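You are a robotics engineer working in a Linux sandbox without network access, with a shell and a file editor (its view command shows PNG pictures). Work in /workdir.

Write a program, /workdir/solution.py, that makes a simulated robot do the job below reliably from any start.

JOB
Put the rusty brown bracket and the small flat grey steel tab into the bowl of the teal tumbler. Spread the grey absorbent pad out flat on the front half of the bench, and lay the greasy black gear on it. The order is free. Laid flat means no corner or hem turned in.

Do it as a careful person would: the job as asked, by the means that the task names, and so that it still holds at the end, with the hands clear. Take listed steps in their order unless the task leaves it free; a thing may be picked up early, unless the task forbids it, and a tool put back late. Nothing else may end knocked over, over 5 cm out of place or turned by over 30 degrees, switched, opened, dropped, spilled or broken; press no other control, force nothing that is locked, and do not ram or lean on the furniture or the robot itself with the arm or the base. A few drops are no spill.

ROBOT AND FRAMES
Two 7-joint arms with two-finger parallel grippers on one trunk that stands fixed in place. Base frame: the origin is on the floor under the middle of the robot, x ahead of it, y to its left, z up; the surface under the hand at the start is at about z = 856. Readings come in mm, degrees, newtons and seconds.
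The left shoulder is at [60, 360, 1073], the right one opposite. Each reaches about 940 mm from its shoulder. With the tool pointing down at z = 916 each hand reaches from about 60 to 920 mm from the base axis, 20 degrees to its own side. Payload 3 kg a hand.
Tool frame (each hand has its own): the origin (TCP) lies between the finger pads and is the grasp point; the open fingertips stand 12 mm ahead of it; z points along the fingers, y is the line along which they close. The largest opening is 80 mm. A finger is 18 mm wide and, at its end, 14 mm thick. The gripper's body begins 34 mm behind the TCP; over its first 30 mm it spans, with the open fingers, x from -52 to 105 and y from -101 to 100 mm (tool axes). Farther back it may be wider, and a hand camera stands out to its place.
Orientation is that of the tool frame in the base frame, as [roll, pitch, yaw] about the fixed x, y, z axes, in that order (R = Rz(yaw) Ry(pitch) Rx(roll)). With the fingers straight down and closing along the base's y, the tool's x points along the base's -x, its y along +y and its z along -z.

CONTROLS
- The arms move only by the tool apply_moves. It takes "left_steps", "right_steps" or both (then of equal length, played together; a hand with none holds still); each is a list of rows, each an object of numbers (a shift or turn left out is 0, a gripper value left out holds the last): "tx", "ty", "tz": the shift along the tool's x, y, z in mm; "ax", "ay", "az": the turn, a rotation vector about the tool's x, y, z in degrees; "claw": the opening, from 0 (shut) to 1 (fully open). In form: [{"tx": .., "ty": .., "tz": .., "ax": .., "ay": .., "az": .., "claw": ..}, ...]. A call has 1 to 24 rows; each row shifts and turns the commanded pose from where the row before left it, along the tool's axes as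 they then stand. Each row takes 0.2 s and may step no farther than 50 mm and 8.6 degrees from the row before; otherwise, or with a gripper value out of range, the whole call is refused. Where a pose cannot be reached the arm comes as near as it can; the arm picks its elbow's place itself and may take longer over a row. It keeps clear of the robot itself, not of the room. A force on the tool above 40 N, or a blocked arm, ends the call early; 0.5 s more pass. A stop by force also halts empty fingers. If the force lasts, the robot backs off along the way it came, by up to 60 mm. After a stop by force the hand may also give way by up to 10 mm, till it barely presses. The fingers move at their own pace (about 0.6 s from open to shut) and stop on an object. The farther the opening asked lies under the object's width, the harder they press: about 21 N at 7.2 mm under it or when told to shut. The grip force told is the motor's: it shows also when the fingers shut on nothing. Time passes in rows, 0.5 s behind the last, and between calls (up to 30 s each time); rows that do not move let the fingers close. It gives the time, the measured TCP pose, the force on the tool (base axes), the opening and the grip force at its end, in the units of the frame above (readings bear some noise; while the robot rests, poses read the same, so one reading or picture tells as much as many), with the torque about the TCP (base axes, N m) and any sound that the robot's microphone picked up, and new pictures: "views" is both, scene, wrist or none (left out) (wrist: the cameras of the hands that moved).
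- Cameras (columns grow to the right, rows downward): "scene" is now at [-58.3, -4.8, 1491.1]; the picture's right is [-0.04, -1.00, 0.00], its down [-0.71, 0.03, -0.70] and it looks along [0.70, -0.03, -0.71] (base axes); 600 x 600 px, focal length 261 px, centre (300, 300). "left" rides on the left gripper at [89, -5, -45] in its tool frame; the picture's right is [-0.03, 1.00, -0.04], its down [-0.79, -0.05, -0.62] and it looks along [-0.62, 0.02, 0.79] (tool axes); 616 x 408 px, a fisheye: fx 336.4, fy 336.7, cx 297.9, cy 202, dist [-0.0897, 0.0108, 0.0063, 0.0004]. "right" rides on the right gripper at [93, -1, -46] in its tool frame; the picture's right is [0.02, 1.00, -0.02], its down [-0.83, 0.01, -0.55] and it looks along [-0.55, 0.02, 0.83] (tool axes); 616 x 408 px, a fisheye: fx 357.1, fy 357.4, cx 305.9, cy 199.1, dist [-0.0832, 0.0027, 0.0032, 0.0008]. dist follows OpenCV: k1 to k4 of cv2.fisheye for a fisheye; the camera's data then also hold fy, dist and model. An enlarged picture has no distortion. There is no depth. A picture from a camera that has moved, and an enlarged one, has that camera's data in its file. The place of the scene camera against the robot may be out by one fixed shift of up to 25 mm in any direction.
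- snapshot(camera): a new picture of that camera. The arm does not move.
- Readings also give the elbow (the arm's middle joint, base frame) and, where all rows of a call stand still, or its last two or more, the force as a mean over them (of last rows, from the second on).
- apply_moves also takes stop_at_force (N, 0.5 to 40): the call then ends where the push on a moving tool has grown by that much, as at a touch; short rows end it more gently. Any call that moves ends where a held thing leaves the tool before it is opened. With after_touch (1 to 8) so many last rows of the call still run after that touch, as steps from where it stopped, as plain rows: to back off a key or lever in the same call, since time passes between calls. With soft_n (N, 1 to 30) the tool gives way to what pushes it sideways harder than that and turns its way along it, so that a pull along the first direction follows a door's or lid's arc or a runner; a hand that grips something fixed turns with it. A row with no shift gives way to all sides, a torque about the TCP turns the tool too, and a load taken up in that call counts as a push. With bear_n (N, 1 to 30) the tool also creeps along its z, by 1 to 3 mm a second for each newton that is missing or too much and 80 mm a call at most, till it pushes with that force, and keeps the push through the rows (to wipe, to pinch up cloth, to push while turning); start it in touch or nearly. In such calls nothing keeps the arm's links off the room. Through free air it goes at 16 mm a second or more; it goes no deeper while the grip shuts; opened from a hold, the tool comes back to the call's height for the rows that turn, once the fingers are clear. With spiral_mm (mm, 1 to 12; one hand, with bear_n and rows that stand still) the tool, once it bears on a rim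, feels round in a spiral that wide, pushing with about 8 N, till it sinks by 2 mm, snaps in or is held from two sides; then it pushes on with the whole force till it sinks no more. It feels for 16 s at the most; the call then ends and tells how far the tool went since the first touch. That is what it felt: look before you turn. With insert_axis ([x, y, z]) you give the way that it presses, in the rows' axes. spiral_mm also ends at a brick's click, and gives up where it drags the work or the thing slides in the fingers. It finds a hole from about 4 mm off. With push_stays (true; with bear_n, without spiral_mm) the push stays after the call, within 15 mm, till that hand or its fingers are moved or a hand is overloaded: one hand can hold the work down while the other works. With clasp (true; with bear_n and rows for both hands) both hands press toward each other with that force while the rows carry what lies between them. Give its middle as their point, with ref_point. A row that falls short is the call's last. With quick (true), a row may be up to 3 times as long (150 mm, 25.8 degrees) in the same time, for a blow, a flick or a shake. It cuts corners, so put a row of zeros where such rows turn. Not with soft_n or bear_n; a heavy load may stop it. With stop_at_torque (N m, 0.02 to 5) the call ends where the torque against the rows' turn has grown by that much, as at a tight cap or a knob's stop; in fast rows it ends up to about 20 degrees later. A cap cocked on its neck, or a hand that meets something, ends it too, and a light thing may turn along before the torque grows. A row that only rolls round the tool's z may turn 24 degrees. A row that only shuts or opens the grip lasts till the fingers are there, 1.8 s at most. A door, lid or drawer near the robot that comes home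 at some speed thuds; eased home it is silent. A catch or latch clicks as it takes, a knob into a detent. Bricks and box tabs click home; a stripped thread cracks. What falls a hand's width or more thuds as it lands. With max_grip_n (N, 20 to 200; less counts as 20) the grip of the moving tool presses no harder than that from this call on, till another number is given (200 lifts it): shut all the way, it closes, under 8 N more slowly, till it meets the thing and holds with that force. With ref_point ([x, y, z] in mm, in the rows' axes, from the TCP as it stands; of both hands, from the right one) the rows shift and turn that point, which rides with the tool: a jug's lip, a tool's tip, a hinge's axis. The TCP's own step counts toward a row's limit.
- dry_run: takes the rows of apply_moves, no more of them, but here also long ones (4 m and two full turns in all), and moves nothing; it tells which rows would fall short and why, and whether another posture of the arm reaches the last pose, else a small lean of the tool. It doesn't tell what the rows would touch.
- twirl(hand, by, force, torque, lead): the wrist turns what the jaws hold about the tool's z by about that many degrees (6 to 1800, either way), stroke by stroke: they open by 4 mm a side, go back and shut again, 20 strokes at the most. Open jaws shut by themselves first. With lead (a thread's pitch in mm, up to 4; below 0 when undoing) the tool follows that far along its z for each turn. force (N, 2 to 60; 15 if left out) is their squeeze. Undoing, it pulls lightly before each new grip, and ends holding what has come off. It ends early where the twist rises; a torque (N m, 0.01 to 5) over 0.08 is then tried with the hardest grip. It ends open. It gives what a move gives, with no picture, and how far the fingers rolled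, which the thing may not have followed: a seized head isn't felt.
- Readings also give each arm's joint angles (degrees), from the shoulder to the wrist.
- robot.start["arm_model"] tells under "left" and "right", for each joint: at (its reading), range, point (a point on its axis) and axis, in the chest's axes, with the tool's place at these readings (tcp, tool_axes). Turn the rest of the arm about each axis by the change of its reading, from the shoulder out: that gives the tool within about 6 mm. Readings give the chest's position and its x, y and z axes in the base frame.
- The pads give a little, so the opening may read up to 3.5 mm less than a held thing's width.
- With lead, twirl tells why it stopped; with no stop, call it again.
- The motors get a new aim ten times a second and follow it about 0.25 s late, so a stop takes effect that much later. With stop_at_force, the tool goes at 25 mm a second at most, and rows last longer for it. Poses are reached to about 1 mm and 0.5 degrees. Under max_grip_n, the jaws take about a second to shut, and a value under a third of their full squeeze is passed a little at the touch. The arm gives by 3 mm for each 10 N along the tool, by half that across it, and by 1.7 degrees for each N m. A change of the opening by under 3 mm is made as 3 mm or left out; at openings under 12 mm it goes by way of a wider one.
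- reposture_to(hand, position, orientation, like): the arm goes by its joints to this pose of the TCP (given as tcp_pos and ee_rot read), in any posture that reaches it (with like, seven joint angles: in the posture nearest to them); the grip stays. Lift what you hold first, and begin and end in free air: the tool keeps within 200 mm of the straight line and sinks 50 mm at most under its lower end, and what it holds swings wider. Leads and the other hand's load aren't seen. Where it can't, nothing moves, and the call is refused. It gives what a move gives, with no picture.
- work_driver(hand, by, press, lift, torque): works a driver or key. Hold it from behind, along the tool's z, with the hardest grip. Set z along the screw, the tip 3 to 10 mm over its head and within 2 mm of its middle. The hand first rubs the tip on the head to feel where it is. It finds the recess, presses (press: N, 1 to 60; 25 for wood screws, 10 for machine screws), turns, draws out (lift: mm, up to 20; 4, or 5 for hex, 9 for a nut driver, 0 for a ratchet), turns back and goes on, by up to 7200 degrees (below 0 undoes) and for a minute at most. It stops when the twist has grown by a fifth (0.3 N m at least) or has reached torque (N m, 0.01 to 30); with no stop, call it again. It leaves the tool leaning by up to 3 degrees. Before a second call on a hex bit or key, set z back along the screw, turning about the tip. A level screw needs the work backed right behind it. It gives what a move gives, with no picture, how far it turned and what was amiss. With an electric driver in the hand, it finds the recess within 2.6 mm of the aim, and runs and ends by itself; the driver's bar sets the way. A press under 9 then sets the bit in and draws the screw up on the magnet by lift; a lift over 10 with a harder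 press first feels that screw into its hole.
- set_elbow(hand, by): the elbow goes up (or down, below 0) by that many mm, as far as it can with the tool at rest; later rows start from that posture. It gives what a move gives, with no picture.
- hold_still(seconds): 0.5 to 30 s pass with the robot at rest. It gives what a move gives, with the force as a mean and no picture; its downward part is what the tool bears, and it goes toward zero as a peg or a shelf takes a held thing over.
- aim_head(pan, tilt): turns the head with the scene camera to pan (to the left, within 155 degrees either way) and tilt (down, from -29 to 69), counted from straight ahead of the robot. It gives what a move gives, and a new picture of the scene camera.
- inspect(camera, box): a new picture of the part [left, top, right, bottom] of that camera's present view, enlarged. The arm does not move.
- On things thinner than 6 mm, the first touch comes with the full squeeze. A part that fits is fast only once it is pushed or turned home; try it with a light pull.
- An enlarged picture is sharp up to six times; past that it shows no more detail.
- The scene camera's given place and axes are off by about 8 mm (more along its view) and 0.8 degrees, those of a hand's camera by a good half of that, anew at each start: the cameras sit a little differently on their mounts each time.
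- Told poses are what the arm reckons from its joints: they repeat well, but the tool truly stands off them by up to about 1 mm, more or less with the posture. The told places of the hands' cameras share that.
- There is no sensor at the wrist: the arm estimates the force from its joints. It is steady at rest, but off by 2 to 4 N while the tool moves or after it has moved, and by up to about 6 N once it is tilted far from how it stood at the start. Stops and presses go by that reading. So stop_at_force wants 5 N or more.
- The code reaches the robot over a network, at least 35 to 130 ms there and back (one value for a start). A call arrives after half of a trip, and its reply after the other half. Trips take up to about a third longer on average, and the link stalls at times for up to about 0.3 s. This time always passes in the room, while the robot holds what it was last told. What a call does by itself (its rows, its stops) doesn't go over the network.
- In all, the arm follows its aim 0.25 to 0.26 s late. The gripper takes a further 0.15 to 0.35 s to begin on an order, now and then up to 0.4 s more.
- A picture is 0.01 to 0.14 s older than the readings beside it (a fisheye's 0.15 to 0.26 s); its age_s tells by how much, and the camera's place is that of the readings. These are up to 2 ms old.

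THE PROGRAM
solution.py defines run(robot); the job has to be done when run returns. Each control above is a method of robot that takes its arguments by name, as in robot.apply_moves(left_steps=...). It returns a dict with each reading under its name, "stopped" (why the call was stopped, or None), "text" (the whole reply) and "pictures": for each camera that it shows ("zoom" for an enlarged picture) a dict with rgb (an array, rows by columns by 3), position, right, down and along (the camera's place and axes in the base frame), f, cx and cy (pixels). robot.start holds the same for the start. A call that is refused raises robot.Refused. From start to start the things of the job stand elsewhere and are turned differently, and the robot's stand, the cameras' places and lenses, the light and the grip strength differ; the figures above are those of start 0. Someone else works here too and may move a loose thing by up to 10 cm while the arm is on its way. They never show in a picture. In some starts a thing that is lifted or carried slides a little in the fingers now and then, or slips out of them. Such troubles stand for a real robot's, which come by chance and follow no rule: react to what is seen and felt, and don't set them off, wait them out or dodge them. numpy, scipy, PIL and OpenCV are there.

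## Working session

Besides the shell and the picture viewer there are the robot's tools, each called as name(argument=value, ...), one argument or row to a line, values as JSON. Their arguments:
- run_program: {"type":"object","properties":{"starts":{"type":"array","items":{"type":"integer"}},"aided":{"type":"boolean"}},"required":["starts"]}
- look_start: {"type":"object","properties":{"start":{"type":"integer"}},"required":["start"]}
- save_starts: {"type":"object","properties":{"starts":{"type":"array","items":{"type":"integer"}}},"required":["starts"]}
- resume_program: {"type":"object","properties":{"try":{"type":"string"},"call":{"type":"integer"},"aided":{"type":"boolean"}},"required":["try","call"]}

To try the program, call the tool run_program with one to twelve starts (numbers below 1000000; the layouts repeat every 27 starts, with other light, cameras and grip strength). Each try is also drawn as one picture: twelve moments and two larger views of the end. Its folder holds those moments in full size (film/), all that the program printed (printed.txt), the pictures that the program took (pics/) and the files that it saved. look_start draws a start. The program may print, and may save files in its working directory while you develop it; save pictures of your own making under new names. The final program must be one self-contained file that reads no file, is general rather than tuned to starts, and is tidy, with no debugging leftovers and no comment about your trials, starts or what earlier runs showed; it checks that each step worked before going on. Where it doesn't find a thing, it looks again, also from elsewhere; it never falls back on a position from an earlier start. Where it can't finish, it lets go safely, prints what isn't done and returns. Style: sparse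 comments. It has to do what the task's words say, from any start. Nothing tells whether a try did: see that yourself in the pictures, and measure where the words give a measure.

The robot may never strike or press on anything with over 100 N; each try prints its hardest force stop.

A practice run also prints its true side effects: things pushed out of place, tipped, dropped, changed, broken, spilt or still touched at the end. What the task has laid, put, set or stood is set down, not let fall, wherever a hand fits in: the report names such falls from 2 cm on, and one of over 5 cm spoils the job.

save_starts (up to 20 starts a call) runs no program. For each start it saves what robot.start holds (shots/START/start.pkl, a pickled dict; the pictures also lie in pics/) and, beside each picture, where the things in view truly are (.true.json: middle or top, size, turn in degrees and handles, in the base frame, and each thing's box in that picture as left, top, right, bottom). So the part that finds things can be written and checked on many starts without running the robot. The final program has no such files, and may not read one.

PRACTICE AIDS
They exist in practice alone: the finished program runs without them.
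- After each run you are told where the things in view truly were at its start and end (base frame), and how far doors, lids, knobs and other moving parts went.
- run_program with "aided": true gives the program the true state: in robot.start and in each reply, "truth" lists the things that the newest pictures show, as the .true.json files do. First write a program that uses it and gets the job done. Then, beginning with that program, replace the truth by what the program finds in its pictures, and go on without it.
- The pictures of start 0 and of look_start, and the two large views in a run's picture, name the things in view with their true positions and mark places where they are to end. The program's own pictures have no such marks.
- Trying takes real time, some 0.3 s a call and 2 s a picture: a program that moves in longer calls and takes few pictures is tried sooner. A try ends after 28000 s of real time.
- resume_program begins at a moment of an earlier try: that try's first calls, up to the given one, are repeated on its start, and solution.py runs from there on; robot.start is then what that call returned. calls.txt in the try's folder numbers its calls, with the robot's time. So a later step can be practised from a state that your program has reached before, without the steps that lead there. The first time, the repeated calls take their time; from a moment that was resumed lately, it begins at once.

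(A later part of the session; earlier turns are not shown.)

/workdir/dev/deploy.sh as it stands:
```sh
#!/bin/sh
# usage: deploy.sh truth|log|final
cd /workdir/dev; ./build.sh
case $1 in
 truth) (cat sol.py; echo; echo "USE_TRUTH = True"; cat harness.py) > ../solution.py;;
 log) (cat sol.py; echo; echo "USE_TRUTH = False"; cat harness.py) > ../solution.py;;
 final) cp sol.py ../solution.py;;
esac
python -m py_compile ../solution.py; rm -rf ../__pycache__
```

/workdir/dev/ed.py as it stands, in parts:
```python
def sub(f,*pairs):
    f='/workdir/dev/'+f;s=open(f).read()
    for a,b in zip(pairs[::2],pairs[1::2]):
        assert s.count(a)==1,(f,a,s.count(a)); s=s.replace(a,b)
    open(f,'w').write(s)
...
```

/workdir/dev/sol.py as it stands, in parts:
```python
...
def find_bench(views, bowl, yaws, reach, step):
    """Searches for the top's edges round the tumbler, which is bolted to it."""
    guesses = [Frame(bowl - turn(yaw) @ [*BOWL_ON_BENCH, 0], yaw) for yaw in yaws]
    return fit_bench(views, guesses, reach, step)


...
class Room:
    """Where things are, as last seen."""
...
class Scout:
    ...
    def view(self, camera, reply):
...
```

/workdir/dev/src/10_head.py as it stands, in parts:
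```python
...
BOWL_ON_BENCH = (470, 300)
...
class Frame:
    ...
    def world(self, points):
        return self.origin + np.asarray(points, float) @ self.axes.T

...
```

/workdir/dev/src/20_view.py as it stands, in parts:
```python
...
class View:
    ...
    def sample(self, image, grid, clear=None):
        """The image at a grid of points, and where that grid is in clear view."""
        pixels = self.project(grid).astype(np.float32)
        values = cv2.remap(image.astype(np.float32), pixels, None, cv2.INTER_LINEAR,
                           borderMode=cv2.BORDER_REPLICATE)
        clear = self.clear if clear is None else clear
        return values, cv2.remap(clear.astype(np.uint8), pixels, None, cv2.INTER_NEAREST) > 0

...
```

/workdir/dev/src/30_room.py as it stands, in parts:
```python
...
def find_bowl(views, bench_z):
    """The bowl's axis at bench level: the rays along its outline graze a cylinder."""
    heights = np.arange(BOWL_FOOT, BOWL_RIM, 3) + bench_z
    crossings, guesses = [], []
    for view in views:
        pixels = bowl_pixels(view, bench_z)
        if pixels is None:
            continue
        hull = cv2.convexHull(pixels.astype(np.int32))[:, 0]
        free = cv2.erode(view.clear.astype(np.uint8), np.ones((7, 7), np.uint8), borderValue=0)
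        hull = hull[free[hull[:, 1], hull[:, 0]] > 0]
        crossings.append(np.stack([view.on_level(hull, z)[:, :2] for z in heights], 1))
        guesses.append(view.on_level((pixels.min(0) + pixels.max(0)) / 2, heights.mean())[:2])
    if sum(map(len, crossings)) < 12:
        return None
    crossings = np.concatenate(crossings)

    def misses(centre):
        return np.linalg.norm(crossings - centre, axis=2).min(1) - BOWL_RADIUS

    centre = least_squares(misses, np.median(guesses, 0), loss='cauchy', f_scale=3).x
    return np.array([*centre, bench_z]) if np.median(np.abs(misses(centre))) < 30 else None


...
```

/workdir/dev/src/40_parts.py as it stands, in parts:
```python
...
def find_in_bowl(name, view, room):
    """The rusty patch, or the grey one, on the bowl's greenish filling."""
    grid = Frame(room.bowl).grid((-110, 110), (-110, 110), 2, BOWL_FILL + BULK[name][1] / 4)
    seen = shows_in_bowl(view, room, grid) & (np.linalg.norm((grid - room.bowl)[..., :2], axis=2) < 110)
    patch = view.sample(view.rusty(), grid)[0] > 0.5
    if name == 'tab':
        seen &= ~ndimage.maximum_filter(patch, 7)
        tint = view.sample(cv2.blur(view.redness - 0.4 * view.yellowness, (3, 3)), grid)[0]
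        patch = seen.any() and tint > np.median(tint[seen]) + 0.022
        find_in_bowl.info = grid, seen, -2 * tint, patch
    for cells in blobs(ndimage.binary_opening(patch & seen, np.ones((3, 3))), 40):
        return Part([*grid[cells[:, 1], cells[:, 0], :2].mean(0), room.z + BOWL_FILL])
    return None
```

```bash
cd /workdir/dev; cat src/65_scout.py src/70_job.py
```

```text
def tips_at(hand, point, yaw, lean):
    """The pose that has the fingertips over the point, with their lowest edge at its height."""
    pose = hand.arm.pose(point, yaw, lean)
    return shifted(pose, UP * 9 * abs(np.sin(np.radians(lean))) - FINGERTIP * tool_axes(pose)[:, 2])


def effort(hand, pose):
    stretch = abs(apart(pose, hand.arm.shoulder) - 550) / 10
    return stretch + max(0, hand.arm.twist(pose) - 70) / 2 + 35 * hand.parked


def cheapest_first(options):
    return [option[1:] for option in sorted(options, key=lambda option: option[0])]


def ways_into_bowl(hand, load):
    """Ways that bring the load down in the near half of the bowl, the best first.

    The shelf leaves no room for an upright hand, so it leans in with its camera outside the rim.
    """
    room, facing = hand.room, hand.arm.facing(hand.room.bowl)
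    inside = [room.parts[name].origin for name in BULK if room.in_bowl(name)]
    options = []
    for lean, side, share, radius in itertools.product(
            range(16, 47, 5), (38, -38, 60, -60, 12, -12), (1, 0.65, 0.3, 0), (60, 68, 76, 84)):
        spot = room.bowl - heading(facing + side) * radius
        pose = hand.arm.pose(spot, facing + side * share, lean)
        if load:
            pose = shifted(pose, -tool_axes(pose) @ load.middle)
        if not load or all(apart(spot, other) > 64 for other in inside):
            options.append((lean + abs(abs(side) - 38) + radius / 4 - 2 * share, pose))
    return (bowl_way(room, pose, load) for pose, in cheapest_first(options))


# ---------------------------------------------------------------- looking about

class Scout:
    """Takes the pictures and keeps the room up to date."""

    CAMERA_IN_TOOL, LINE_OF_SIGHT = np.array([91, 0, -45]), np.array([-0.45, 0, 0.89])

    def __init__(self, robot):
        self.robot, self.readings = robot, dict(robot.start)
        self.casts = {camera: colour_cast(picture['rgb'])
                      for camera, picture in robot.start['pictures'].items()}
        self.mount_errors, self.references = {}, []
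        self.room = self.find_workplace()
        left, right = self.hands = [Hand(name, robot, self.readings, self.room) for name in HANDS]
        left.other, right.other = right, left

    def view(self, camera, reply):
        view = View(reply['pictures'][camera], self.casts[camera], camera)
        view.correct(self.mount_errors.get(camera, np.zeros(6)))
        if camera in HANDS:
            tcp, angles, opening = (self.readings[f'{camera}_{what}']
                                    for what in ('tcp_pos', 'ee_rot', 'gripper_width'))
            view.hide_gripper(tcp, Rotation.from_euler('xyz', angles, degrees=True).as_matrix(), opening)
        return view

    def find_workplace(self):
        views = [self.view(camera, self.robot.start) for camera in self.casts]
        bowl = find_bowl(views, BENCH_ROUGH_Z)
        for pan in (0, 45, -45, 90, -90):
            if bowl is None:
                views.append(self.view('scene', self.robot.aim_head(pan=pan, tilt=45)))
                bowl = find_bowl(views, BENCH_ROUGH_Z)
        if bowl is None:
            raise Trouble('the tumbler is nowhere to be seen')
        return Room(find_bench(views, bowl, np.arange(-70, 71, 2), 48, 4), bowl)

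    def look(self, hand):
        hand.set_opening(FULL_OPENING)
        hand.play([{}], views='wrist')
        view = self.view(hand.name, self.readings)
        if self.references and sum(other.camera == hand.name for other in self.references) < 3:
            self.references.append(view)
            self.mount_errors = calibrate(self.references, self.room.bench, 12)[0]
        return view

    def measure(self, views):
        """Calibrates the hand cameras, and with them finds the bench, the bowl and the jug exactly."""
        room = self.room
        for search in (20, 5):
            self.mount_errors, room.bench.origin[2] = calibrate(views, room.bench, search)
        self.references = list(views)
        bowl = find_bowl(views, room.z)
        if bowl is None:
            raise Trouble('the bowl is not where it seemed to be')
        room.bowl = bowl
        room.bench = find_bench(views, bowl, room.bench.yaw + np.arange(-5, 5.1, 0.5), 24, 2)
        jug = find_jug(views, room.bench)
        if jug:
            room.jug = jug, [JUG]
        room.doubt = 0

    def look_at(self, target, distance, swing, lean):
        """A hand camera's view of the target, from as near to the asked direction as is free."""
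        options = []
        for hand, more_swing, more_lean, scale in itertools.product(
                self.hands, range(-100, 101, 25), (0, 15, -15, 30), (1, 0.8, 1.25)):
            angles = self.room.bench.yaw + swing + more_swing, lean + more_lean
            offset = self.CAMERA_IN_TOOL + self.LINE_OF_SIGHT * distance * scale
            pose = hand.arm.pose(target - tool_axes([0, 0, 0, *angles]) @ offset, *angles)
            cost = abs(more_swing) + 2 * abs(more_lean) + 100 * abs(scale - 1)
            if pose[2] > self.room.z + HOVER:
                options.append((cost + effort(hand, pose), hand, pose))
        for hand, pose in cheapest_first(options):
            if hand.leeway([pose], FULL_OPENING) > hand.TRAVEL_GAP and hand.travel(pose):
                return self.look(hand)
        raise Trouble('no hand can get a view of that place')

    def sweep(self, v, swing=0):
        """Three views of one end of the bench."""
        sights = (170, 380, -50, 0), (330, 520, 0, 20), (170, 380, 50, -15)
        return [self.look_at(self.room.bench.world([u, v, 0]), distance, swing + side, lean)
                for u, distance, side, lean in sights]

    def survey(self):
        views = self.sweep(-280) + self.sweep(280)
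        self.measure(views)
        for name in ('pad', 'bracket', 'gear', 'tab'):
            self.note(name, views, self.room.bench.world([BENCH_DEPTH / 2, 0, 0]), BENCH_LENGTH)

    def note(self, name, views, spot, reach, expected=None):
        """Looks for a thing in these views, within reach of a spot, and records what it finds."""
        part = find_thing(name, views, self.room, spot, reach, expected)
        if part:
            self.room.parts[name] = part
        return part

    def look_closely(self, name, spot, swing=0):
        distance = 380 if name == 'pad' else 260
        views = [self.look_at(spot, distance, swing + side, -5) for side in (-40, 40)]
        self.room.lose(name, spot)
        return self.note(name, views, spot, 180)

    def look_into_bowl(self, hand):
        """A view from a hand that is over the bowl, with its camera as far over the rim as it gets."""
        pose = hand.pose
        for rise, advance in ((40, 25), (55, 0), (15, 20), (45, -20)):
            higher = shifted(pose, rise * UP + advance * heading(pose[3]))
            way_out = at_height(bowl_way(self.room, higher, None)[0], higher[2])
            if hand.leeway([pose, higher, way_out], FULL_OPENING, from_here=True) > hand.PLAN_GAP:
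                hand.go(higher, 20, 12)
                break
        return self.look(hand)

    def search_bowl(self, name):
        for hand in sorted(self.hands, key=lambda hand: apart(hand.arm.shoulder, self.room.bowl)):
            for gate, over, _ in ways_into_bowl(hand, None):
                if hand.begin([gate, over], FULL_OPENING):
                    hand.go(over, 30, 12)
                    return find_in_bowl(name, self.look_into_bowl(hand), self.room)
        return None

    def locate(self, name):
        """The thing's place. If that is not known, looks where it was last, then everywhere."""
        room = self.room
        if not room.parts.get(name) and name in room.last_seen:
            self.look_closely(name, room.last_seen[name])
        if not room.parts.get(name) and name in ('bracket', 'tab'):
            room.parts[name] = self.search_bowl(name)
        for swing, v in itertools.product((25, -25), (280, -280)):
            if not room.parts.get(name):
                self.note(name, self.sweep(v, swing), room.bench.world([BENCH_DEPTH / 2, v, 0]), 450)
        if not room.parts.get(name):
            raise DeadEnd(f'the {name} is nowhere to be seen')
        return room.parts[name]


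# ---------------------------------------------------------------- the job

# A way to hold a part that lies on a certain face: the fingertips' place and the tool's turns in
# the part's frame, the width held, the opening on approach, and a cost.
Hold = namedtuple('Hold', 'name face tips yaws width opening cost')
HOLDS = [
    Hold('tab', 'flat', (15, 0, 0), [0], 30, 54, 0),
    Hold('tab', 'flat', (-15, 0, 0), [180], 30, 54, 0),
    Hold('gear', 'flat', (0, 0, 15), range(0, 360, 20), 32, 60, 0),
    Hold('bracket', 'leg', (0, -18, 15), [0, 180], 4, 36, 0),
    Hold('bracket', 'leg', (0, -18, 15), [-20, 20, 160, 200], 4, 40, 60),
    Hold('bracket', 'leg', (0, -17, 6), [90, 270], 50, 76, 100),
    Hold('bracket', 'end', (6, -18, 26), [0, 180], 4, 30, 0),
    Hold('bracket', 'end', (-18, 6, 26), [90, 270], 4, 30, 0),
    Hold('bracket', 'edges', (0, 0, 8), [90, 270], 50, 76, 0),
]
LOAD_REACH = {'tab': 43, 'gear': 42, 'bracket': 52}

# A part in the fingers. Reach is the radius of a ball round the fingertips that holds it, middle
# its centre in the tool frame, and stance the tool's height and lean while it rests on the bench.
Load = namedtuple('Load', 'name width opening reach middle stance')

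RELEASE = 12
PAD_GOAL_U, PAD_HEM = 155, 26


class Job:
    def __init__(self, robot):
        self.scout = Scout(robot)
        self.room, self.hands = self.scout.room, self.scout.hands

    # ------------------------------------------------------------ choosing

    def grasps(self, name, part):
        """The ways in which a hand can take the part without touching anything else."""
        options, hopeless = [], set()
        for hand, hold in itertools.product(self.hands, HOLDS):
            if (hold.name, hold.face) == (name, part.face):
                leans = [0] if name == 'tab' else [0, 12, 22, 30, -12]
                for yaw, lean in itertools.product(hold.yaws, leans):
                    pose = tips_at(hand, part.world(hold.tips), part.yaw + yaw, lean)
                    options.append((hold.cost + 2 * abs(lean) + effort(hand, pose), hand, hold, pose))
        for hand, hold, pose in cheapest_first(options):
            if hand in hopeless or hand.leeway([pose, hand.hover(pose)], hold.opening, name) < hand.PLAN_GAP:
                continue
            middle = (part.origin + UP * BULK[name][1] / 2 - pose[:3]) @ tool_axes(pose)
            stance = pose[2] - self.room.z, pose[4]
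            load = Load(name, hold.width, hold.opening, LOAD_REACH[name], middle, stance)
            if name == 'gear' or any(hand.leeway(way[::-1], load.width + RELEASE, name, True) > hand.PLAN_GAP
                                     for way in ways_into_bowl(hand, load)):
                yield hand, pose, load
            else:
                hopeless.add(hand)

    def in_way_of_pad(self, point, radius):
        pad, bench = self.room.parts.get('pad'), self.room.bench
        if not pad:
            return False
        sides = bench.local(pad.corners())[:, 1]
        return sides.min() - radius < bench.local(point)[1] < sides.max() + radius

    def free_spots(self, name, near):
        """Places on the bench's front half, away from the other parts and from the pad's way."""
        parts = self.room.parts
        others = [parts[other].origin for other in BULK if other != name and parts.get(other)]
        spots = [spot for spot in self.room.bench.grid((80, 241), (-480, 481), 40).reshape(-1, 3)
                 if all(apart(spot, other) > 120 for other in others) and not self.in_way_of_pad(spot, 70)]
        return sorted(spots, key=lambda spot: apart(spot, near))[:30]

    # ------------------------------------------------------------ handling

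    def slide_tab_clear(self, tab):
        """Draws the tab under the fingertips to where the hand has room to pinch it."""
        options = []
        for hand, yaw, lean, off_middle in itertools.product(
                self.hands, range(0, 360, 20), (0, 12, 22, -12), (0, 12, -12)):
            pose = tips_at(hand, tab.world([off_middle, 0, 3]), self.room.bench.yaw + yaw, lean)
            if hand.leeway([pose], 0, 'tab') > hand.PLAN_GAP:
                options.append((2 * abs(lean) + 3 * abs(off_middle) + effort(hand, pose), hand, pose))
        for spot in self.free_spots('tab', tab.origin):
            if apart(spot, tab.origin) < 60 or not any(self.grasps('tab', Part(spot, tab.yaw))):
                continue
            for hand, pose in cheapest_first(options):
                if hand.begin_drag(pose, spot - tab.origin, 0, 'tab'):
                    self.room.lose('tab', spot)
                    hand.set_opening(0)
                    hand.drag(pose, spot - tab.origin)
                    return
        self.room.lose('tab', tab.origin)
        raise DeadEnd('no hand can get at the tab')

    def approach(self, name):
        """Brings a hand over the part and checks its place from there. None if it is in the bowl."""
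        doubted = None
        for _ in range(5):
            part = self.scout.locate(name)
            if self.room.in_bowl(name):
                return None
            for hand, pose, load in self.grasps(name, part):
                if hand.begin([hand.hover(pose), pose], load.opening, name):
                    break
            else:
                if name != 'tab':
                    self.room.lose(name, part.origin)
                    raise DeadEnd(f'no hand can get at the {name}')
                self.slide_tab_clear(part)
                continue
            seen = self.scout.note(name, [self.scout.look(hand)], part.origin, 14, part)
            if not seen and doubted and apart(doubted.origin, part.origin) < 6:
                seen = part
            if not seen:
                doubted = part
                self.room.lose(name, part.origin)
                continue
            pose = np.r_[seen.world(part.local(pose[:3])), pose[3] + wrap(seen.yaw - part.yaw), pose[4]]
            if hand.leeway([hand.hover(pose), pose], load.opening, name, from_here=True) > hand.WORK_GAP:
                return hand, pose, load
        raise Trouble(f'the place of the {name} stayed uncertain')

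    def pick(self, name):
        """Returns the hand that holds the part, or None if it turns out to be in the bowl."""
        grasp = self.approach(name)
        if not grasp:
            return None
        hand, pose, load = grasp
        self.room.lose(name, pose)
        hand.set_opening(load.opening)
        hand.go(at_height(pose, self.room.z + BULK[name][1] + 34), 20, 2)
        if name == 'tab':
            hand.touch(pose)
        elif hand.lower(pose, 6) and hand.pose[2] > pose[2] + 6:
            raise Trouble('the fingers met something on the way down')
        hand.grip(load)
        hand.go(at_height(hand.pose, self.room.z + CARRY), 12)
        return hand

    def set_down(self, hand, spots):
        """Sets the load down on the first of these spots that the hand can get to."""
        load = hand.load
        height, lean = load.stance
        for spot, swing in itertools.product(spots, sorted(range(-160, 181, 20), key=abs)):
            pose = hand.arm.pose(spot, hand.yaw + swing, lean)
            pose = at_height(shifted(pose, -tool_axes(pose) @ load.middle), spot[2] + height)
            if hand.begin([at_height(pose, self.room.z + CARRY), pose, hand.hover(pose)], load.opening, load.name):
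                self.room.lose(load.name, spot)
                hand.touch(pose, 16)
                hand.set_opening(load.opening)
                hand.withdraw()
                return
        raise Trouble(f'the hand cannot bring the {load.name} to its place')

    def let_go_safely(self):
        for hand in self.hands:
            try:
                hand.withdraw()
                if hand.load:
                    self.set_down(hand, self.free_spots(hand.load.name, hand.pose))
            except Trouble as trouble:
                print(f'While letting go: {trouble}.')

    # ------------------------------------------------------------ the steps

    def put_into_bowl(self, name):
        hand = self.pick(name)
        if not hand:
            return
        opening = hand.load.width + RELEASE
        for gate, over, inside in ways_into_bowl(hand, hand.load):
            if hand.begin([gate, over, inside], opening, name, in_bowl=True):
                break
        else:
            raise Trouble('there is no clear way into the bowl')
        hand.go(over, 20, 12)
        hand.lower(shifted(inside, -UP * 3), 22)
        if hand.pose[2] > self.room.z + BOWL_RIM + 8:
            raise Trouble('the hand met something over the bowl')
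        spot = np.r_[(hand.pose[:3] + hand.axes @ hand.load.middle)[:2], self.room.z + BOWL_FILL]
        hand.set_opening(opening)
        self.room.parts[name] = Part(spot)
        hand.go(over, 20, 12)
        view = self.scout.look_into_bowl(hand)
        if not find_in_bowl(name, view, self.room) and shows_in_bowl(view, self.room, [[spot]]).all():
            self.room.lose(name, gate)
            raise Trouble(f'the {name} does not show in the bowl')

    def draw_pad_forward(self, pad):
        bench = self.room.bench
        yaw = bench.yaw + wrap(pad.yaw - bench.yaw, 90)
        front_edge = ((pad.corners() - pad.origin) @ heading(yaw)).min()
        shift = heading(bench.yaw) * (PAD_GOAL_U - bench.local(pad.origin)[0])
        options = []
        for hand, lean, swing, aside in itertools.product(
                self.hands, (0, 12, 22, -12), (0, 12, -12, 25, -25), (0, 20, -20)):
            depth = front_edge + PAD_HEM + 0.7 * abs(swing)
            pose = tips_at(hand, Frame(pad.origin, yaw).world([depth, aside, 3]), yaw + swing, lean)
            options.append((abs(lean) + 3 * abs(swing) + abs(aside) + effort(hand, pose), hand, pose))
        for hand, pose in cheapest_first(options):
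            if hand.begin_drag(pose, shift, FULL_OPENING, 'pad'):
                seen = self.scout.note('pad', [self.scout.look(hand)], pad.origin, 14, pad)
                if seen and apart(seen.world(pad.local(pose[:3])), pose) < 10:
                    self.room.lose('pad', pad.origin + shift)
                    hand.drag(pose, shift)
                    return
                self.room.lose('pad', pad.origin)
                raise Trouble('the pad is no longer where it was')
        raise Trouble('no hand can draw the pad forward')

    def spread_pad(self):
        scout, room = self.scout, self.room
        pad = scout.locate('pad')
        way = room.bench.world([BENCH_DEPTH / 2, room.bench.local(pad.origin)[1], 0])
        views = [scout.look_at(way, 440, swing, -10) for swing in (-20, 20)]
        scout.note('pad', views, pad.origin, 150)
        scout.note('gear', views, way, 300)
        for name, (radius, _) in BULK.items():
            part = room.parts.get(name)
            if part and not room.in_bowl(name) and self.in_way_of_pad(part.origin, radius + 12):
                hand = self.pick(name)
                if hand:
                    self.set_down(hand, self.free_spots(name, part.origin))
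                    scout.locate(name)
        self.draw_pad_forward(room.parts['pad'])
        scout.locate('pad')

    def lay_gear(self):
        if not self.pad_is_in_front():
            raise DeadEnd('the pad is not ready for the gear')
        middle = self.room.parts['pad'].origin
        self.set_down(self.pick('gear'), [middle + UP * 3])
        views = [self.scout.look_at(middle, 360, swing, -10) for swing in (-35, 35)]
        for name in ('pad', 'gear'):
            self.room.lose(name, middle)
            self.scout.note(name, views, middle, 180)

    def pad_is_in_front(self):
        pad = self.room.parts.get('pad')
        return (bool(pad) and on_bench(self.room.bench, pad.corners()).all()
                and self.room.bench.local(pad.corners())[:, 0].max() < BENCH_DEPTH / 2)

    def gear_is_on_pad(self):
        pad, gear = self.room.parts.get('pad'), self.room.parts.get('gear')
        return bool(pad and gear) and np.all(np.abs(pad.local(gear.origin)[:2]) < pad.size / 2 - BULK['gear'][0])

    def persist(self, aim, step, is_done):
        for _ in range(4):
            if is_done():
                return
            try:
                step()
            except Trouble as trouble:
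                print(f'Setback ({aim}): {trouble}.')
                self.let_go_safely()
                if isinstance(trouble, DeadEnd):
                    return

    def park(self):
        for hand in self.hands:
            hand.park()

    def work(self):
        """Does what it can, and returns what is left undone."""
        room = self.room
        steps = [
            ('bracket in the bowl', lambda: self.put_into_bowl('bracket'), lambda: room.in_bowl('bracket')),
            ('tab in the bowl', lambda: self.put_into_bowl('tab'), lambda: room.in_bowl('tab')),
            ('pad on the front half', self.spread_pad, self.pad_is_in_front),
            ('gear on the pad', self.lay_gear, self.gear_is_on_pad),
            ('hands clear', self.park, lambda: all(hand.parked for hand in self.hands))]
        self.scout.survey()
        for step in steps * 2:
            self.persist(*step)
        undone = [aim for aim, _, is_done in steps if not is_done()]
        if room.parts.get('pad') and room.parts['pad'].face != 'flat':
            undone.append('pad flat, with no corner or hem turned in')
        return undone


def run(robot):
    try:
        undone = Job(robot).work()
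    except Trouble as trouble:
        print(f'The job is not done: {trouble}.')
        return
    print(f"Not done: {', '.join(undone)}." if undone else 'The job is done.')
```

```bash
cd /workdir/dev; cat harness.py tr.sh ed.py; cat c4.py; cat t6.py; ls /workdir /workdir/tries 2>/dev/null
```

```text
# ======== development harness ========
import pickle, traceback
np.set_printoptions(precision=1, suppress=True, linewidth=220)
NAMES = {'tab': 'burred tab', 'bracket': 'rusty bracket', 'gear': 'greasy gear', 'pad': 'absorbent pad'}
LOG = {'views': [], 'notes': [], 'calls': []}
TRACE = open('trace.txt', 'w')
def trace(*a): print(*a, file=TRACE, flush=True)
_view, _call, _note, _run = Scout.view, Hand.call, Scout.note, run
def view_(self, camera, reply):
    v = _view(self, camera, reply); p = dict(reply['pictures'][camera]); p['rgb'] = cv2.imencode('.png', p['rgb'])[1].tobytes()
    v.truth = {t['name']: t for t in reply.get('truth', []) if 'moves' not in t and (t['name'] != 'tumbler bowl' or 'top' in t)}; v.id = len(LOG['views'])
    LOG['views'].append(dict(camera=camera, picture=p, truth=v.truth, readings={k: x for k, x in self.readings.items() if k.startswith(camera)}))
    trace('   view', v.id, camera, {n: (v.truth[m]['centre'], v.truth[m].get('yaw'), v.truth[m].get('tilt')) for n, m in NAMES.items() if m in v.truth})
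    return v
def call_(self, control, **k):
    try: return _call(self, control, **k)
    finally:
        r = self.readings; rows = k.get(self.name + '_steps', []); p = self.pose
        extra = [l[:110] for l in r['text'].split('\n') if not l.startswith(('left', 'right', 'chest', 'head', 'time'))]
        trace(r['time_s'], self.name[0], len(rows), {a: b for a, b in k.items() if 'steps' not in a} or '', self.room.bench.local(p[:3]), p[3:] - [self.room.bench.yaw, 0], 'F', self.read('contact_force'), 'w', self.opening, 'q', self.read('joint angles').round().astype(int), extra or '')
def note_(self, name, views, spot, reach, expected=None):
    part = _note(self, name, views, spot, reach, expected)
    d = lambda p: p and (p.origin, p.yaw, p.size, p.face)
    LOG['notes'].append(dict(name=name, views=[v.id for v in views], spot=spot, reach=reach, expected=d(expected), found=d(part)))
    t = true_part(name, views)
    trace('   note', name, [v.id for v in views], reach, part and (self.room.bench.local(part.origin), round(part.yaw), part.size, part.face, getattr(part, 'score', '')), 'ERR' if t and part else '', (part.origin - t.origin, round(wrap(part.yaw - t.yaw, 360 if name == 'bracket' else 180))) if t and part else '')
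    return part
def true_part(name, views):
    for v in views[::-1]:
        t = v.truth.get(NAMES[name])
        if t and name == 'pad':
            c = np.array(t['own_corners']); a, b = (c[0] + c[1] - c[2] - c[3]) / 2, (c[1] + c[2] - c[0] - c[3]) / 2
            return Part([*c.mean(0)[:2], c[:, 2].min() - 1], bearing(a), (np.linalg.norm(a), np.linalg.norm(b)))
        if t: return Part([*t['centre'][:2], t['foot_top_z'][0]], t['yaw'], face='leg' if name == 'bracket' else 'flat')
_bowl, _measure = find_in_bowl, Scout.measure
def find_in_bowl(name, view, room):
    part = _bowl(name, view, room); t = true_part(name, [view]); LOG.setdefault('bowl', []).append((name, view.id))
    trace('   bowl', name, view.id, part and room.bench.local(part.origin), 'TRUE', t and room.bench.local(t.origin))
    return part
def measure2(self, views):
    _measure(self, views); r = self.room
    trace('   measured', r.bench.origin, r.bench.yaw, r.bench.local(r.bowl), r.bench.local(r.jug[0].origin), self.mount_errors)
Scout.view, Hand.call, Scout.note, Scout.measure = view_, call_, note_, measure2
if USE_TRUTH:
    def find_thing(name, views, room, spot, reach, expected=None):
        p = true_part(name, views)
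        return p if p and apart(p.origin, spot) < reach and abs(p.origin[2] - spot[2]) < 40 else None
    def measure_(self, views):
        T = {k: t for v in LOG['views'] for k, t in v['truth'].items()}; r = self.room
        o = np.array(T['cleaning bench']['top']); w = np.array(T['tumbler bowl']['top']); yaw = bearing(w - o) - bearing([310, 300])
        r.bench = Frame(o - heading(yaw) * 160, yaw); r.bowl = np.r_[w[:2], o[2]]; r.doubt = 0; j = T.get('degreaser jug')
        r.jug = (Frame([*j['centre'][:2], o[2]], j['yaw']) if j else Frame(r.bench.world([450, -250, 0])), [((-90, -90, 0), (90, 90, 275))])
    Scout.measure = measure_
def run(robot):
    try: _run(robot)
    finally: pickle.dump(LOG, open('log.pkl', 'wb'))
#!/bin/sh
# usage: tr.sh RUN from to
grep -v "   view" /workdir/runs/$1/trace.txt | sed -e 's/the force on the tool changed.*/TOUCH/' -e 's/; the commanded.*//' -e "s/{'stop_at_force': /{s/" -e 's/array//g' -e 's/q \[[^]]*\]//' -e 's/  */ /g' | awk -v a=$2 -v b=$3 '$1+0>0{t=$1+0} t>=a && t<=b'
def sub(f,*pairs):
    f='/workdir/dev/'+f;s=open(f).read()
    for a,b in zip(pairs[::2],pairs[1::2]):
        assert s.count(a)==1,(f,a,s.count(a)); s=s.replace(a,b)
    open(f,'w').write(s)
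def cut(f,a,b,new):
    f='/workdir/dev/'+f;s=open(f).read();i=s.index(a);j=s.index(b,i) if b else len(s)
    open(f,'w').write(s[:i]+new+s[j:])
"""Replays every logged note with the present finders."""
import sol,time,sys
from data import *
np.set_printoptions(precision=2)
names=sys.argv[1].split(',');quiet=os.environ.get('Q')
def true(name,V):
    for v in V[::-1]:
        t=v.truth.get(NAMES[name])
        if t and name=='pad':
            c=np.array(t['own_corners']);return c.mean(0),bearing(c[0]+c[1]-c[2]-c[3]),t
        if t: return np.array([*t['centre'][:2],t['foot_top_z'][0]]),t['yaw'],t
    return None,None,None
for n in sys.argv[2:] or RUNS:
    R=Run(n);r=R.measured();last=None
    for N in R.notes:
        name=N['name']
        if name not in names or N['spot'][2]>r.z+100: continue
        V=[R.view(i) for i in N['views']];c,yaw,t=true(name,V)
        e=None
        if N['expected'] and name=='bracket': e=last
        t0=time.time();p=find_thing(name,V,r,N['spot'],N['reach'],e);dt=time.time()-t0
        if name=='bracket' and p: last=p
        should=c is not None and apart(c,N['spot'])<N['reach'] and c[2]<r.z+100
        if name=='bracket':
            F=sorted(find_bracket.info,key=lambda f:-f[0]);alt=[f for f in F if f[1].face!=F[0][1].face or abs(wrap(f[1].yaw-F[0][1].yaw))>20]
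            info=[(round(f[0],2),f[1].face) for f in F[:1]+alt[:1]]
        else:
            info=[-np.sort([-f[1] for f in find_outline.info])]
        err=p and c is not None and (round(apart(p.origin,c),1),round(wrap(p.yaw-yaw,{'gear':22.5}.get(name,180))))
        bad=bool(p)!=should or (p and (not err or err[0]>(8 if name=='pad' else 3)))
        if bad or not quiet: print('BAD' if bad else '   ',n,name,N['views'],N['reach'],f'{dt:.1f}s',should,err and (float(err[0]),err[1]),p and p.face,*info,flush=True)
import lib,os,time
from sol import *
np.set_printoptions(precision=1,suppress=True,linewidth=200)
S=sorted(int(s) for s in os.listdir('/workdir/shots'));E=[]
for s in S:
    d=lib.start(s);o,R=lib.frame(s);T=Frame(o+R@[-160,0,0],bearing(R[:,0]));t=time.time()
    V=[View(p,colour_cast(p['rgb']),c) for c,p in d['pictures'].items()]
    for v in V[1:]: v.hide_gripper(np.array(d[v.hand+'_tcp_pos']),Rotation.from_euler('xyz',d[v.hand+'_ee_rot'],degrees=True).as_matrix(),80)
    bs=[find_bowl([v],860) for v in V];b=find_bowl(V,860)
    B=find_bench(V,b,np.arange(-70,71,2),48,4)
    e=[*(T.local(b)[:2]-[470,300]),*T.local(B.world([300,0,0]))[:2]-[300,0],B.yaw-T.yaw];E.append(e)
    if s<12 or np.abs(e).max()>18 or abs(e[4])>2: print(s,[None if x is None else (T.local(x)[:2]-[470,300]).round().tolist() for x in bs],np.array(e),round(time.time()-t,1))
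print(np.mean(E,0),np.std(E,0),np.abs(E).max(0))
/workdir:
dev
pics
runs
shots
solution.py
start0
```

```bash
cd /workdir/dev; export PYTHONDONTWRITEBYTECODE=1 OMP_NUM_THREADS=1
sed -i 's/v\.hand/v.camera/g' t6.py
python - <<'E'
from ed import *
sub('src/40_parts.py',"        seen &= ~ndimage.maximum_filter(patch, 7)\n","        seen &= ~ndimage.maximum_filter(patch, 7) & (view.sample(view.grey, grid)[0] > 20)\n")
E
./deploy.sh log; timeout 500 python t6.py; cat b1.py; ls ../runs
```

```text
0 [[19.0, -3.0], [2.0, -3.0], [-4.0, -5.0]] [-1.7 -4.2 -0.3 -5.   0.3] 1.7
1 [[6.0, -3.0], [12.0, 20.0], [5.0, -1.0]] [ 5.4 -0.9  1.1 -9.4  1.4] 1.7
2 [[46.0, 33.0], [-7.0, -4.0], [-8.0, 1.0]] [-7.7 -0.8 -6.5  0.7 -0.5] 1.7
3 [[27.0, 4.0], [-11.0, 18.0], [5.0, -2.0]] [ 5.3  0.3  7.2  3.7 -1.2] 1.7
4 [[10.0, 12.0], [13.0, 19.0], [12.0, 1.0]] [11.4 11.6  1.3  0.1  1.1] 1.4
5 [[-1.0, 21.0], None, [4.0, -1.0]] [-0.  20.1 -3.7 -4.5  1.5] 1.2
6 [[-7.0, -18.0], [2.0, 8.0], [1.0, 5.0]] [ -6.3 -16.9 -10.5   3.2  -0. ] 1.1
7 [[56.0, -9.0], [-15.0, -9.0], [-13.0, 3.0]] [-14.7  -2.1 -10.3  -4.5   0.8] 1.2
8 [[7.0, 13.0], [23.0, -1.0], [8.0, -0.0]] [ 8.2  1.  -0.9 -3.3  1.3] 1.2
9 [[29.0, 8.0], [-8.0, -10.0], [-8.0, -2.0]] [ 23.1   1.1 -13.4  -6.6  -0.1] 1.1
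10 [[22.0, -13.0], [6.0, 6.0], [0.0, 3.0]] [ 3.6  4.5 -2.6  3.4  0.4] 1.1
11 [[57.0, 20.0], [3.0, 9.0], [1.0, 5.0]] [ 2.1  5.6 -0.1  2.8 -0.4] 1.1
16 [[45.0, 6.0], None, [1.0, 2.0]] [43.4  6.3  3.6 -0.6  0.8] 1.1
20 [[24.0, 36.0], [10.0, 13.0], [9.0, -7.0]] [20.2 30.2  0.4 -1.9  0. ] 1.2
21 [[25.0, 17.0], [-18.0, -17.0], [-7.0, 4.0]] [ 23.   15.9 -15.7  19.1   0.2] 1.1
22 [[35.0, -1.0], [-4.0, -5.0], [4.0, -4.0]] [ 2.3 -4.5 20.2 -7.5 -0.4] 1.2
35 [[48.0, -13.0], None, [22.0, 8.0]] [22.7  7.2 11.1 -2.7 -0.7] 1.1
39 [[19.0, -10.0], [-24.0, -11.0], [-8.0, 6.0]] [ -8.4   4.9   9.4 -18.1  -0.4] 1.2
45 [[-45.0, -35.0], [-16.0, -7.0], [-15.0, -3.0]] [-27.6 -19.  -11.7  -1.2   0.8] 1.2
46 [[15.0, 23.0], [-7.0, -3.0], [-21.0, 10.0]] [-18.6  10.    1.7  21.8   0.1] 1.7
47 [[42.0, 53.0], [12.0, 13.0], [-3.0, 17.0]] [40.9 50.9  4.2 27.3  2. ] 1.7
48 [[22.0, 41.0], [-7.0, -28.0], [-15.0, 6.0]] [-14.5   5.4 -19.4  18.4   2.2] 1.5
61 [[-14.0, 9.0], [-18.0, -5.0], [7.0, 13.0]] [-13.    8.3 -23.   11.9  -1.2] 1.2
88 [[-19.0, -5.0], [-14.0, -9.0], [-10.0, 8.0]] [-15.8  -5.6 -26.  -10.   -1.2] 1.1
[ 2.   3.  -3.   0.6  0.1] [12.9  9.7  8.5  8.3  0.9] [43.4 50.9 26.  27.3  2.2]
import sys
from data import *
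ims=[];lab=[]
for n in sys.argv[1:]:
    R=Run(n);r=R.measured()
    for i in sorted({i for _,i in R.log.get('bowl',[])})[1:3]:
        v=R.view(i);im=show(v.rgb);im[~v.clear]//=2;ims.append(im);lab.append(f'{n} {i}')
lib.sheet(ims,3,'a.png',lab)
003_start23
004_start0
005_start0
007_start0
007_start8
008_start23
008_start3
008_start7
009_start3
010_start0
010_start13
010_start19
010_start8
```

```bash
cd /workdir/dev; export PYTHONDONTWRITEBYTECODE=1 OMP_NUM_THREADS=1
python - <<'E'
from ed import *
sub('src/30_room.py',"    centre = least_squares(misses, np.median(guesses, 0), loss='cauchy', f_scale=3).x\n",
"    centre = np.median(guesses, 0)\n    for tolerance in (20, 3):\n        centre = least_squares(misses, centre, loss='cauchy', f_scale=tolerance).x\n")
E
./deploy.sh log; timeout 500 python t6.py
```

```text
0 [[19.0, -3.0], [2.0, -3.0], [-4.0, -5.0]] [-1.7 -4.2 -0.3 -5.   0.3] 1.5
1 [[6.0, -3.0], [12.0, 20.0], [5.0, -1.0]] [ 5.4 -0.9  1.1 -9.4  1.4] 1.2
2 [[46.0, 33.0], [-7.0, -4.0], [-8.0, 1.0]] [-7.7 -0.8 -6.5  0.7 -0.5] 1.2
3 [[27.0, 4.0], [-11.0, 18.0], [5.0, -2.0]] [16.   1.1  5.8  0.8 -1.2] 1.3
4 [[10.0, 12.0], [13.0, 19.0], [12.0, 1.0]] [11.4 11.6  1.3  0.1  1.1] 1.1
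5 [[-1.0, 21.0], None, [4.0, -1.0]] [-0.  20.1 -3.7 -4.5  1.5] 1.1
6 [[-7.0, -18.0], [2.0, 8.0], [1.0, 5.0]] [  1.8   5.1 -10.4   1.3  -0. ] 1.2
7 [[56.0, -9.0], [-15.0, -9.0], [-13.0, 3.0]] [-14.7  -2.1 -10.3  -4.5   0.8] 1.5
8 [[7.0, 13.0], [23.0, -1.0], [8.0, -0.0]] [ 8.2  1.  -0.9 -3.3  1.3] 1.2
9 [[29.0, 8.0], [-8.0, -10.0], [-8.0, -2.0]] [ -7.4  -3.4 -11.9  -7.1  -0.1] 1.1
10 [[22.0, -13.0], [6.0, 6.0], [0.0, 3.0]] [ 3.6  4.5 -2.6  3.4  0.4] 1.1
11 [[57.0, 20.0], [3.0, 9.0], [1.0, 5.0]] [ 2.1  5.6 -0.1  2.8 -0.4] 1.1
16 [[62.0, 1.0], None, [1.0, 2.0]] [43.4  6.3  3.6 -0.6  0.8] 1.2
21 [[25.0, 17.0], [-18.0, -17.0], [-7.0, 4.0]] [ -6.8   4.  -13.6  19.3   0.2] 1.5
22 [[35.0, -1.0], [-4.0, -5.0], [4.0, -4.0]] [ 2.3 -4.5 20.2 -7.5 -0.4] 1.6
32 [[74.0, 41.0], [22.0, 25.0], [9.0, -3.0]] [23.6 22.7  8.1 -6.2  1.5] 1.6
35 [[48.0, -13.0], None, [22.0, 8.0]] [22.7  7.2 11.1 -2.7 -0.7] 1.2
39 [[19.0, -10.0], [-24.0, -11.0], [-8.0, 6.0]] [ -8.4   4.9   9.4 -18.1  -0.4] 1.4
43 [[52.0, 7.0], [-13.0, 4.0], [4.0, 2.0]] [33.2 10.9 -5.3  3.2 -1.2] 1.5
46 [[15.0, 23.0], [-7.0, -3.0], [-21.0, 10.0]] [-18.6  10.    1.7  21.8   0.1] 1.6
47 [[42.0, 53.0], [12.0, 13.0], [-3.0, 17.0]] [11.9 15.4 -2.1 28.7  2. ] 1.6
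48 [[22.0, 41.0], [-7.0, -28.0], [-15.0, 6.0]] [-14.5   5.4 -19.4  18.4   2.2] 1.4
53 [[21.0, 31.0], [12.0, 21.0], [12.0, 0.0]] [18.9 30.9  1.6  9.9 -0.9] 1.4
61 [[-14.0, 9.0], [-18.0, -5.0], [7.0, 13.0]] [-13.    8.3 -23.   11.9  -1.2] 1.1
88 [[-19.0, -5.0], [-14.0, -9.0], [-10.0, 8.0]] [-15.8  -5.6 -26.  -10.   -1.2] 1.1
[ 1.7  3.5 -2.9  0.6  0.1] [12.   7.   8.3  8.4  0.9] [43.4 30.9 26.  28.7  2.2]
```

```bash
cd /workdir/dev; export PYTHONDONTWRITEBYTECODE=1 OMP_NUM_THREADS=1
python - <<'E'
from ed import *
sub('src/65_scout.py',"        return Room(find_bench(views, bowl, np.arange(-70, 71, 2), 48, 4), bowl)\n",
"        bench = find_bench(views, bowl, np.arange(-70, 71, 2), 48, 4)\n        return Room(bench, bench.world([*BOWL_ON_BENCH, 0]))\n")
E
./deploy.sh log
```

```text
(no output)
```

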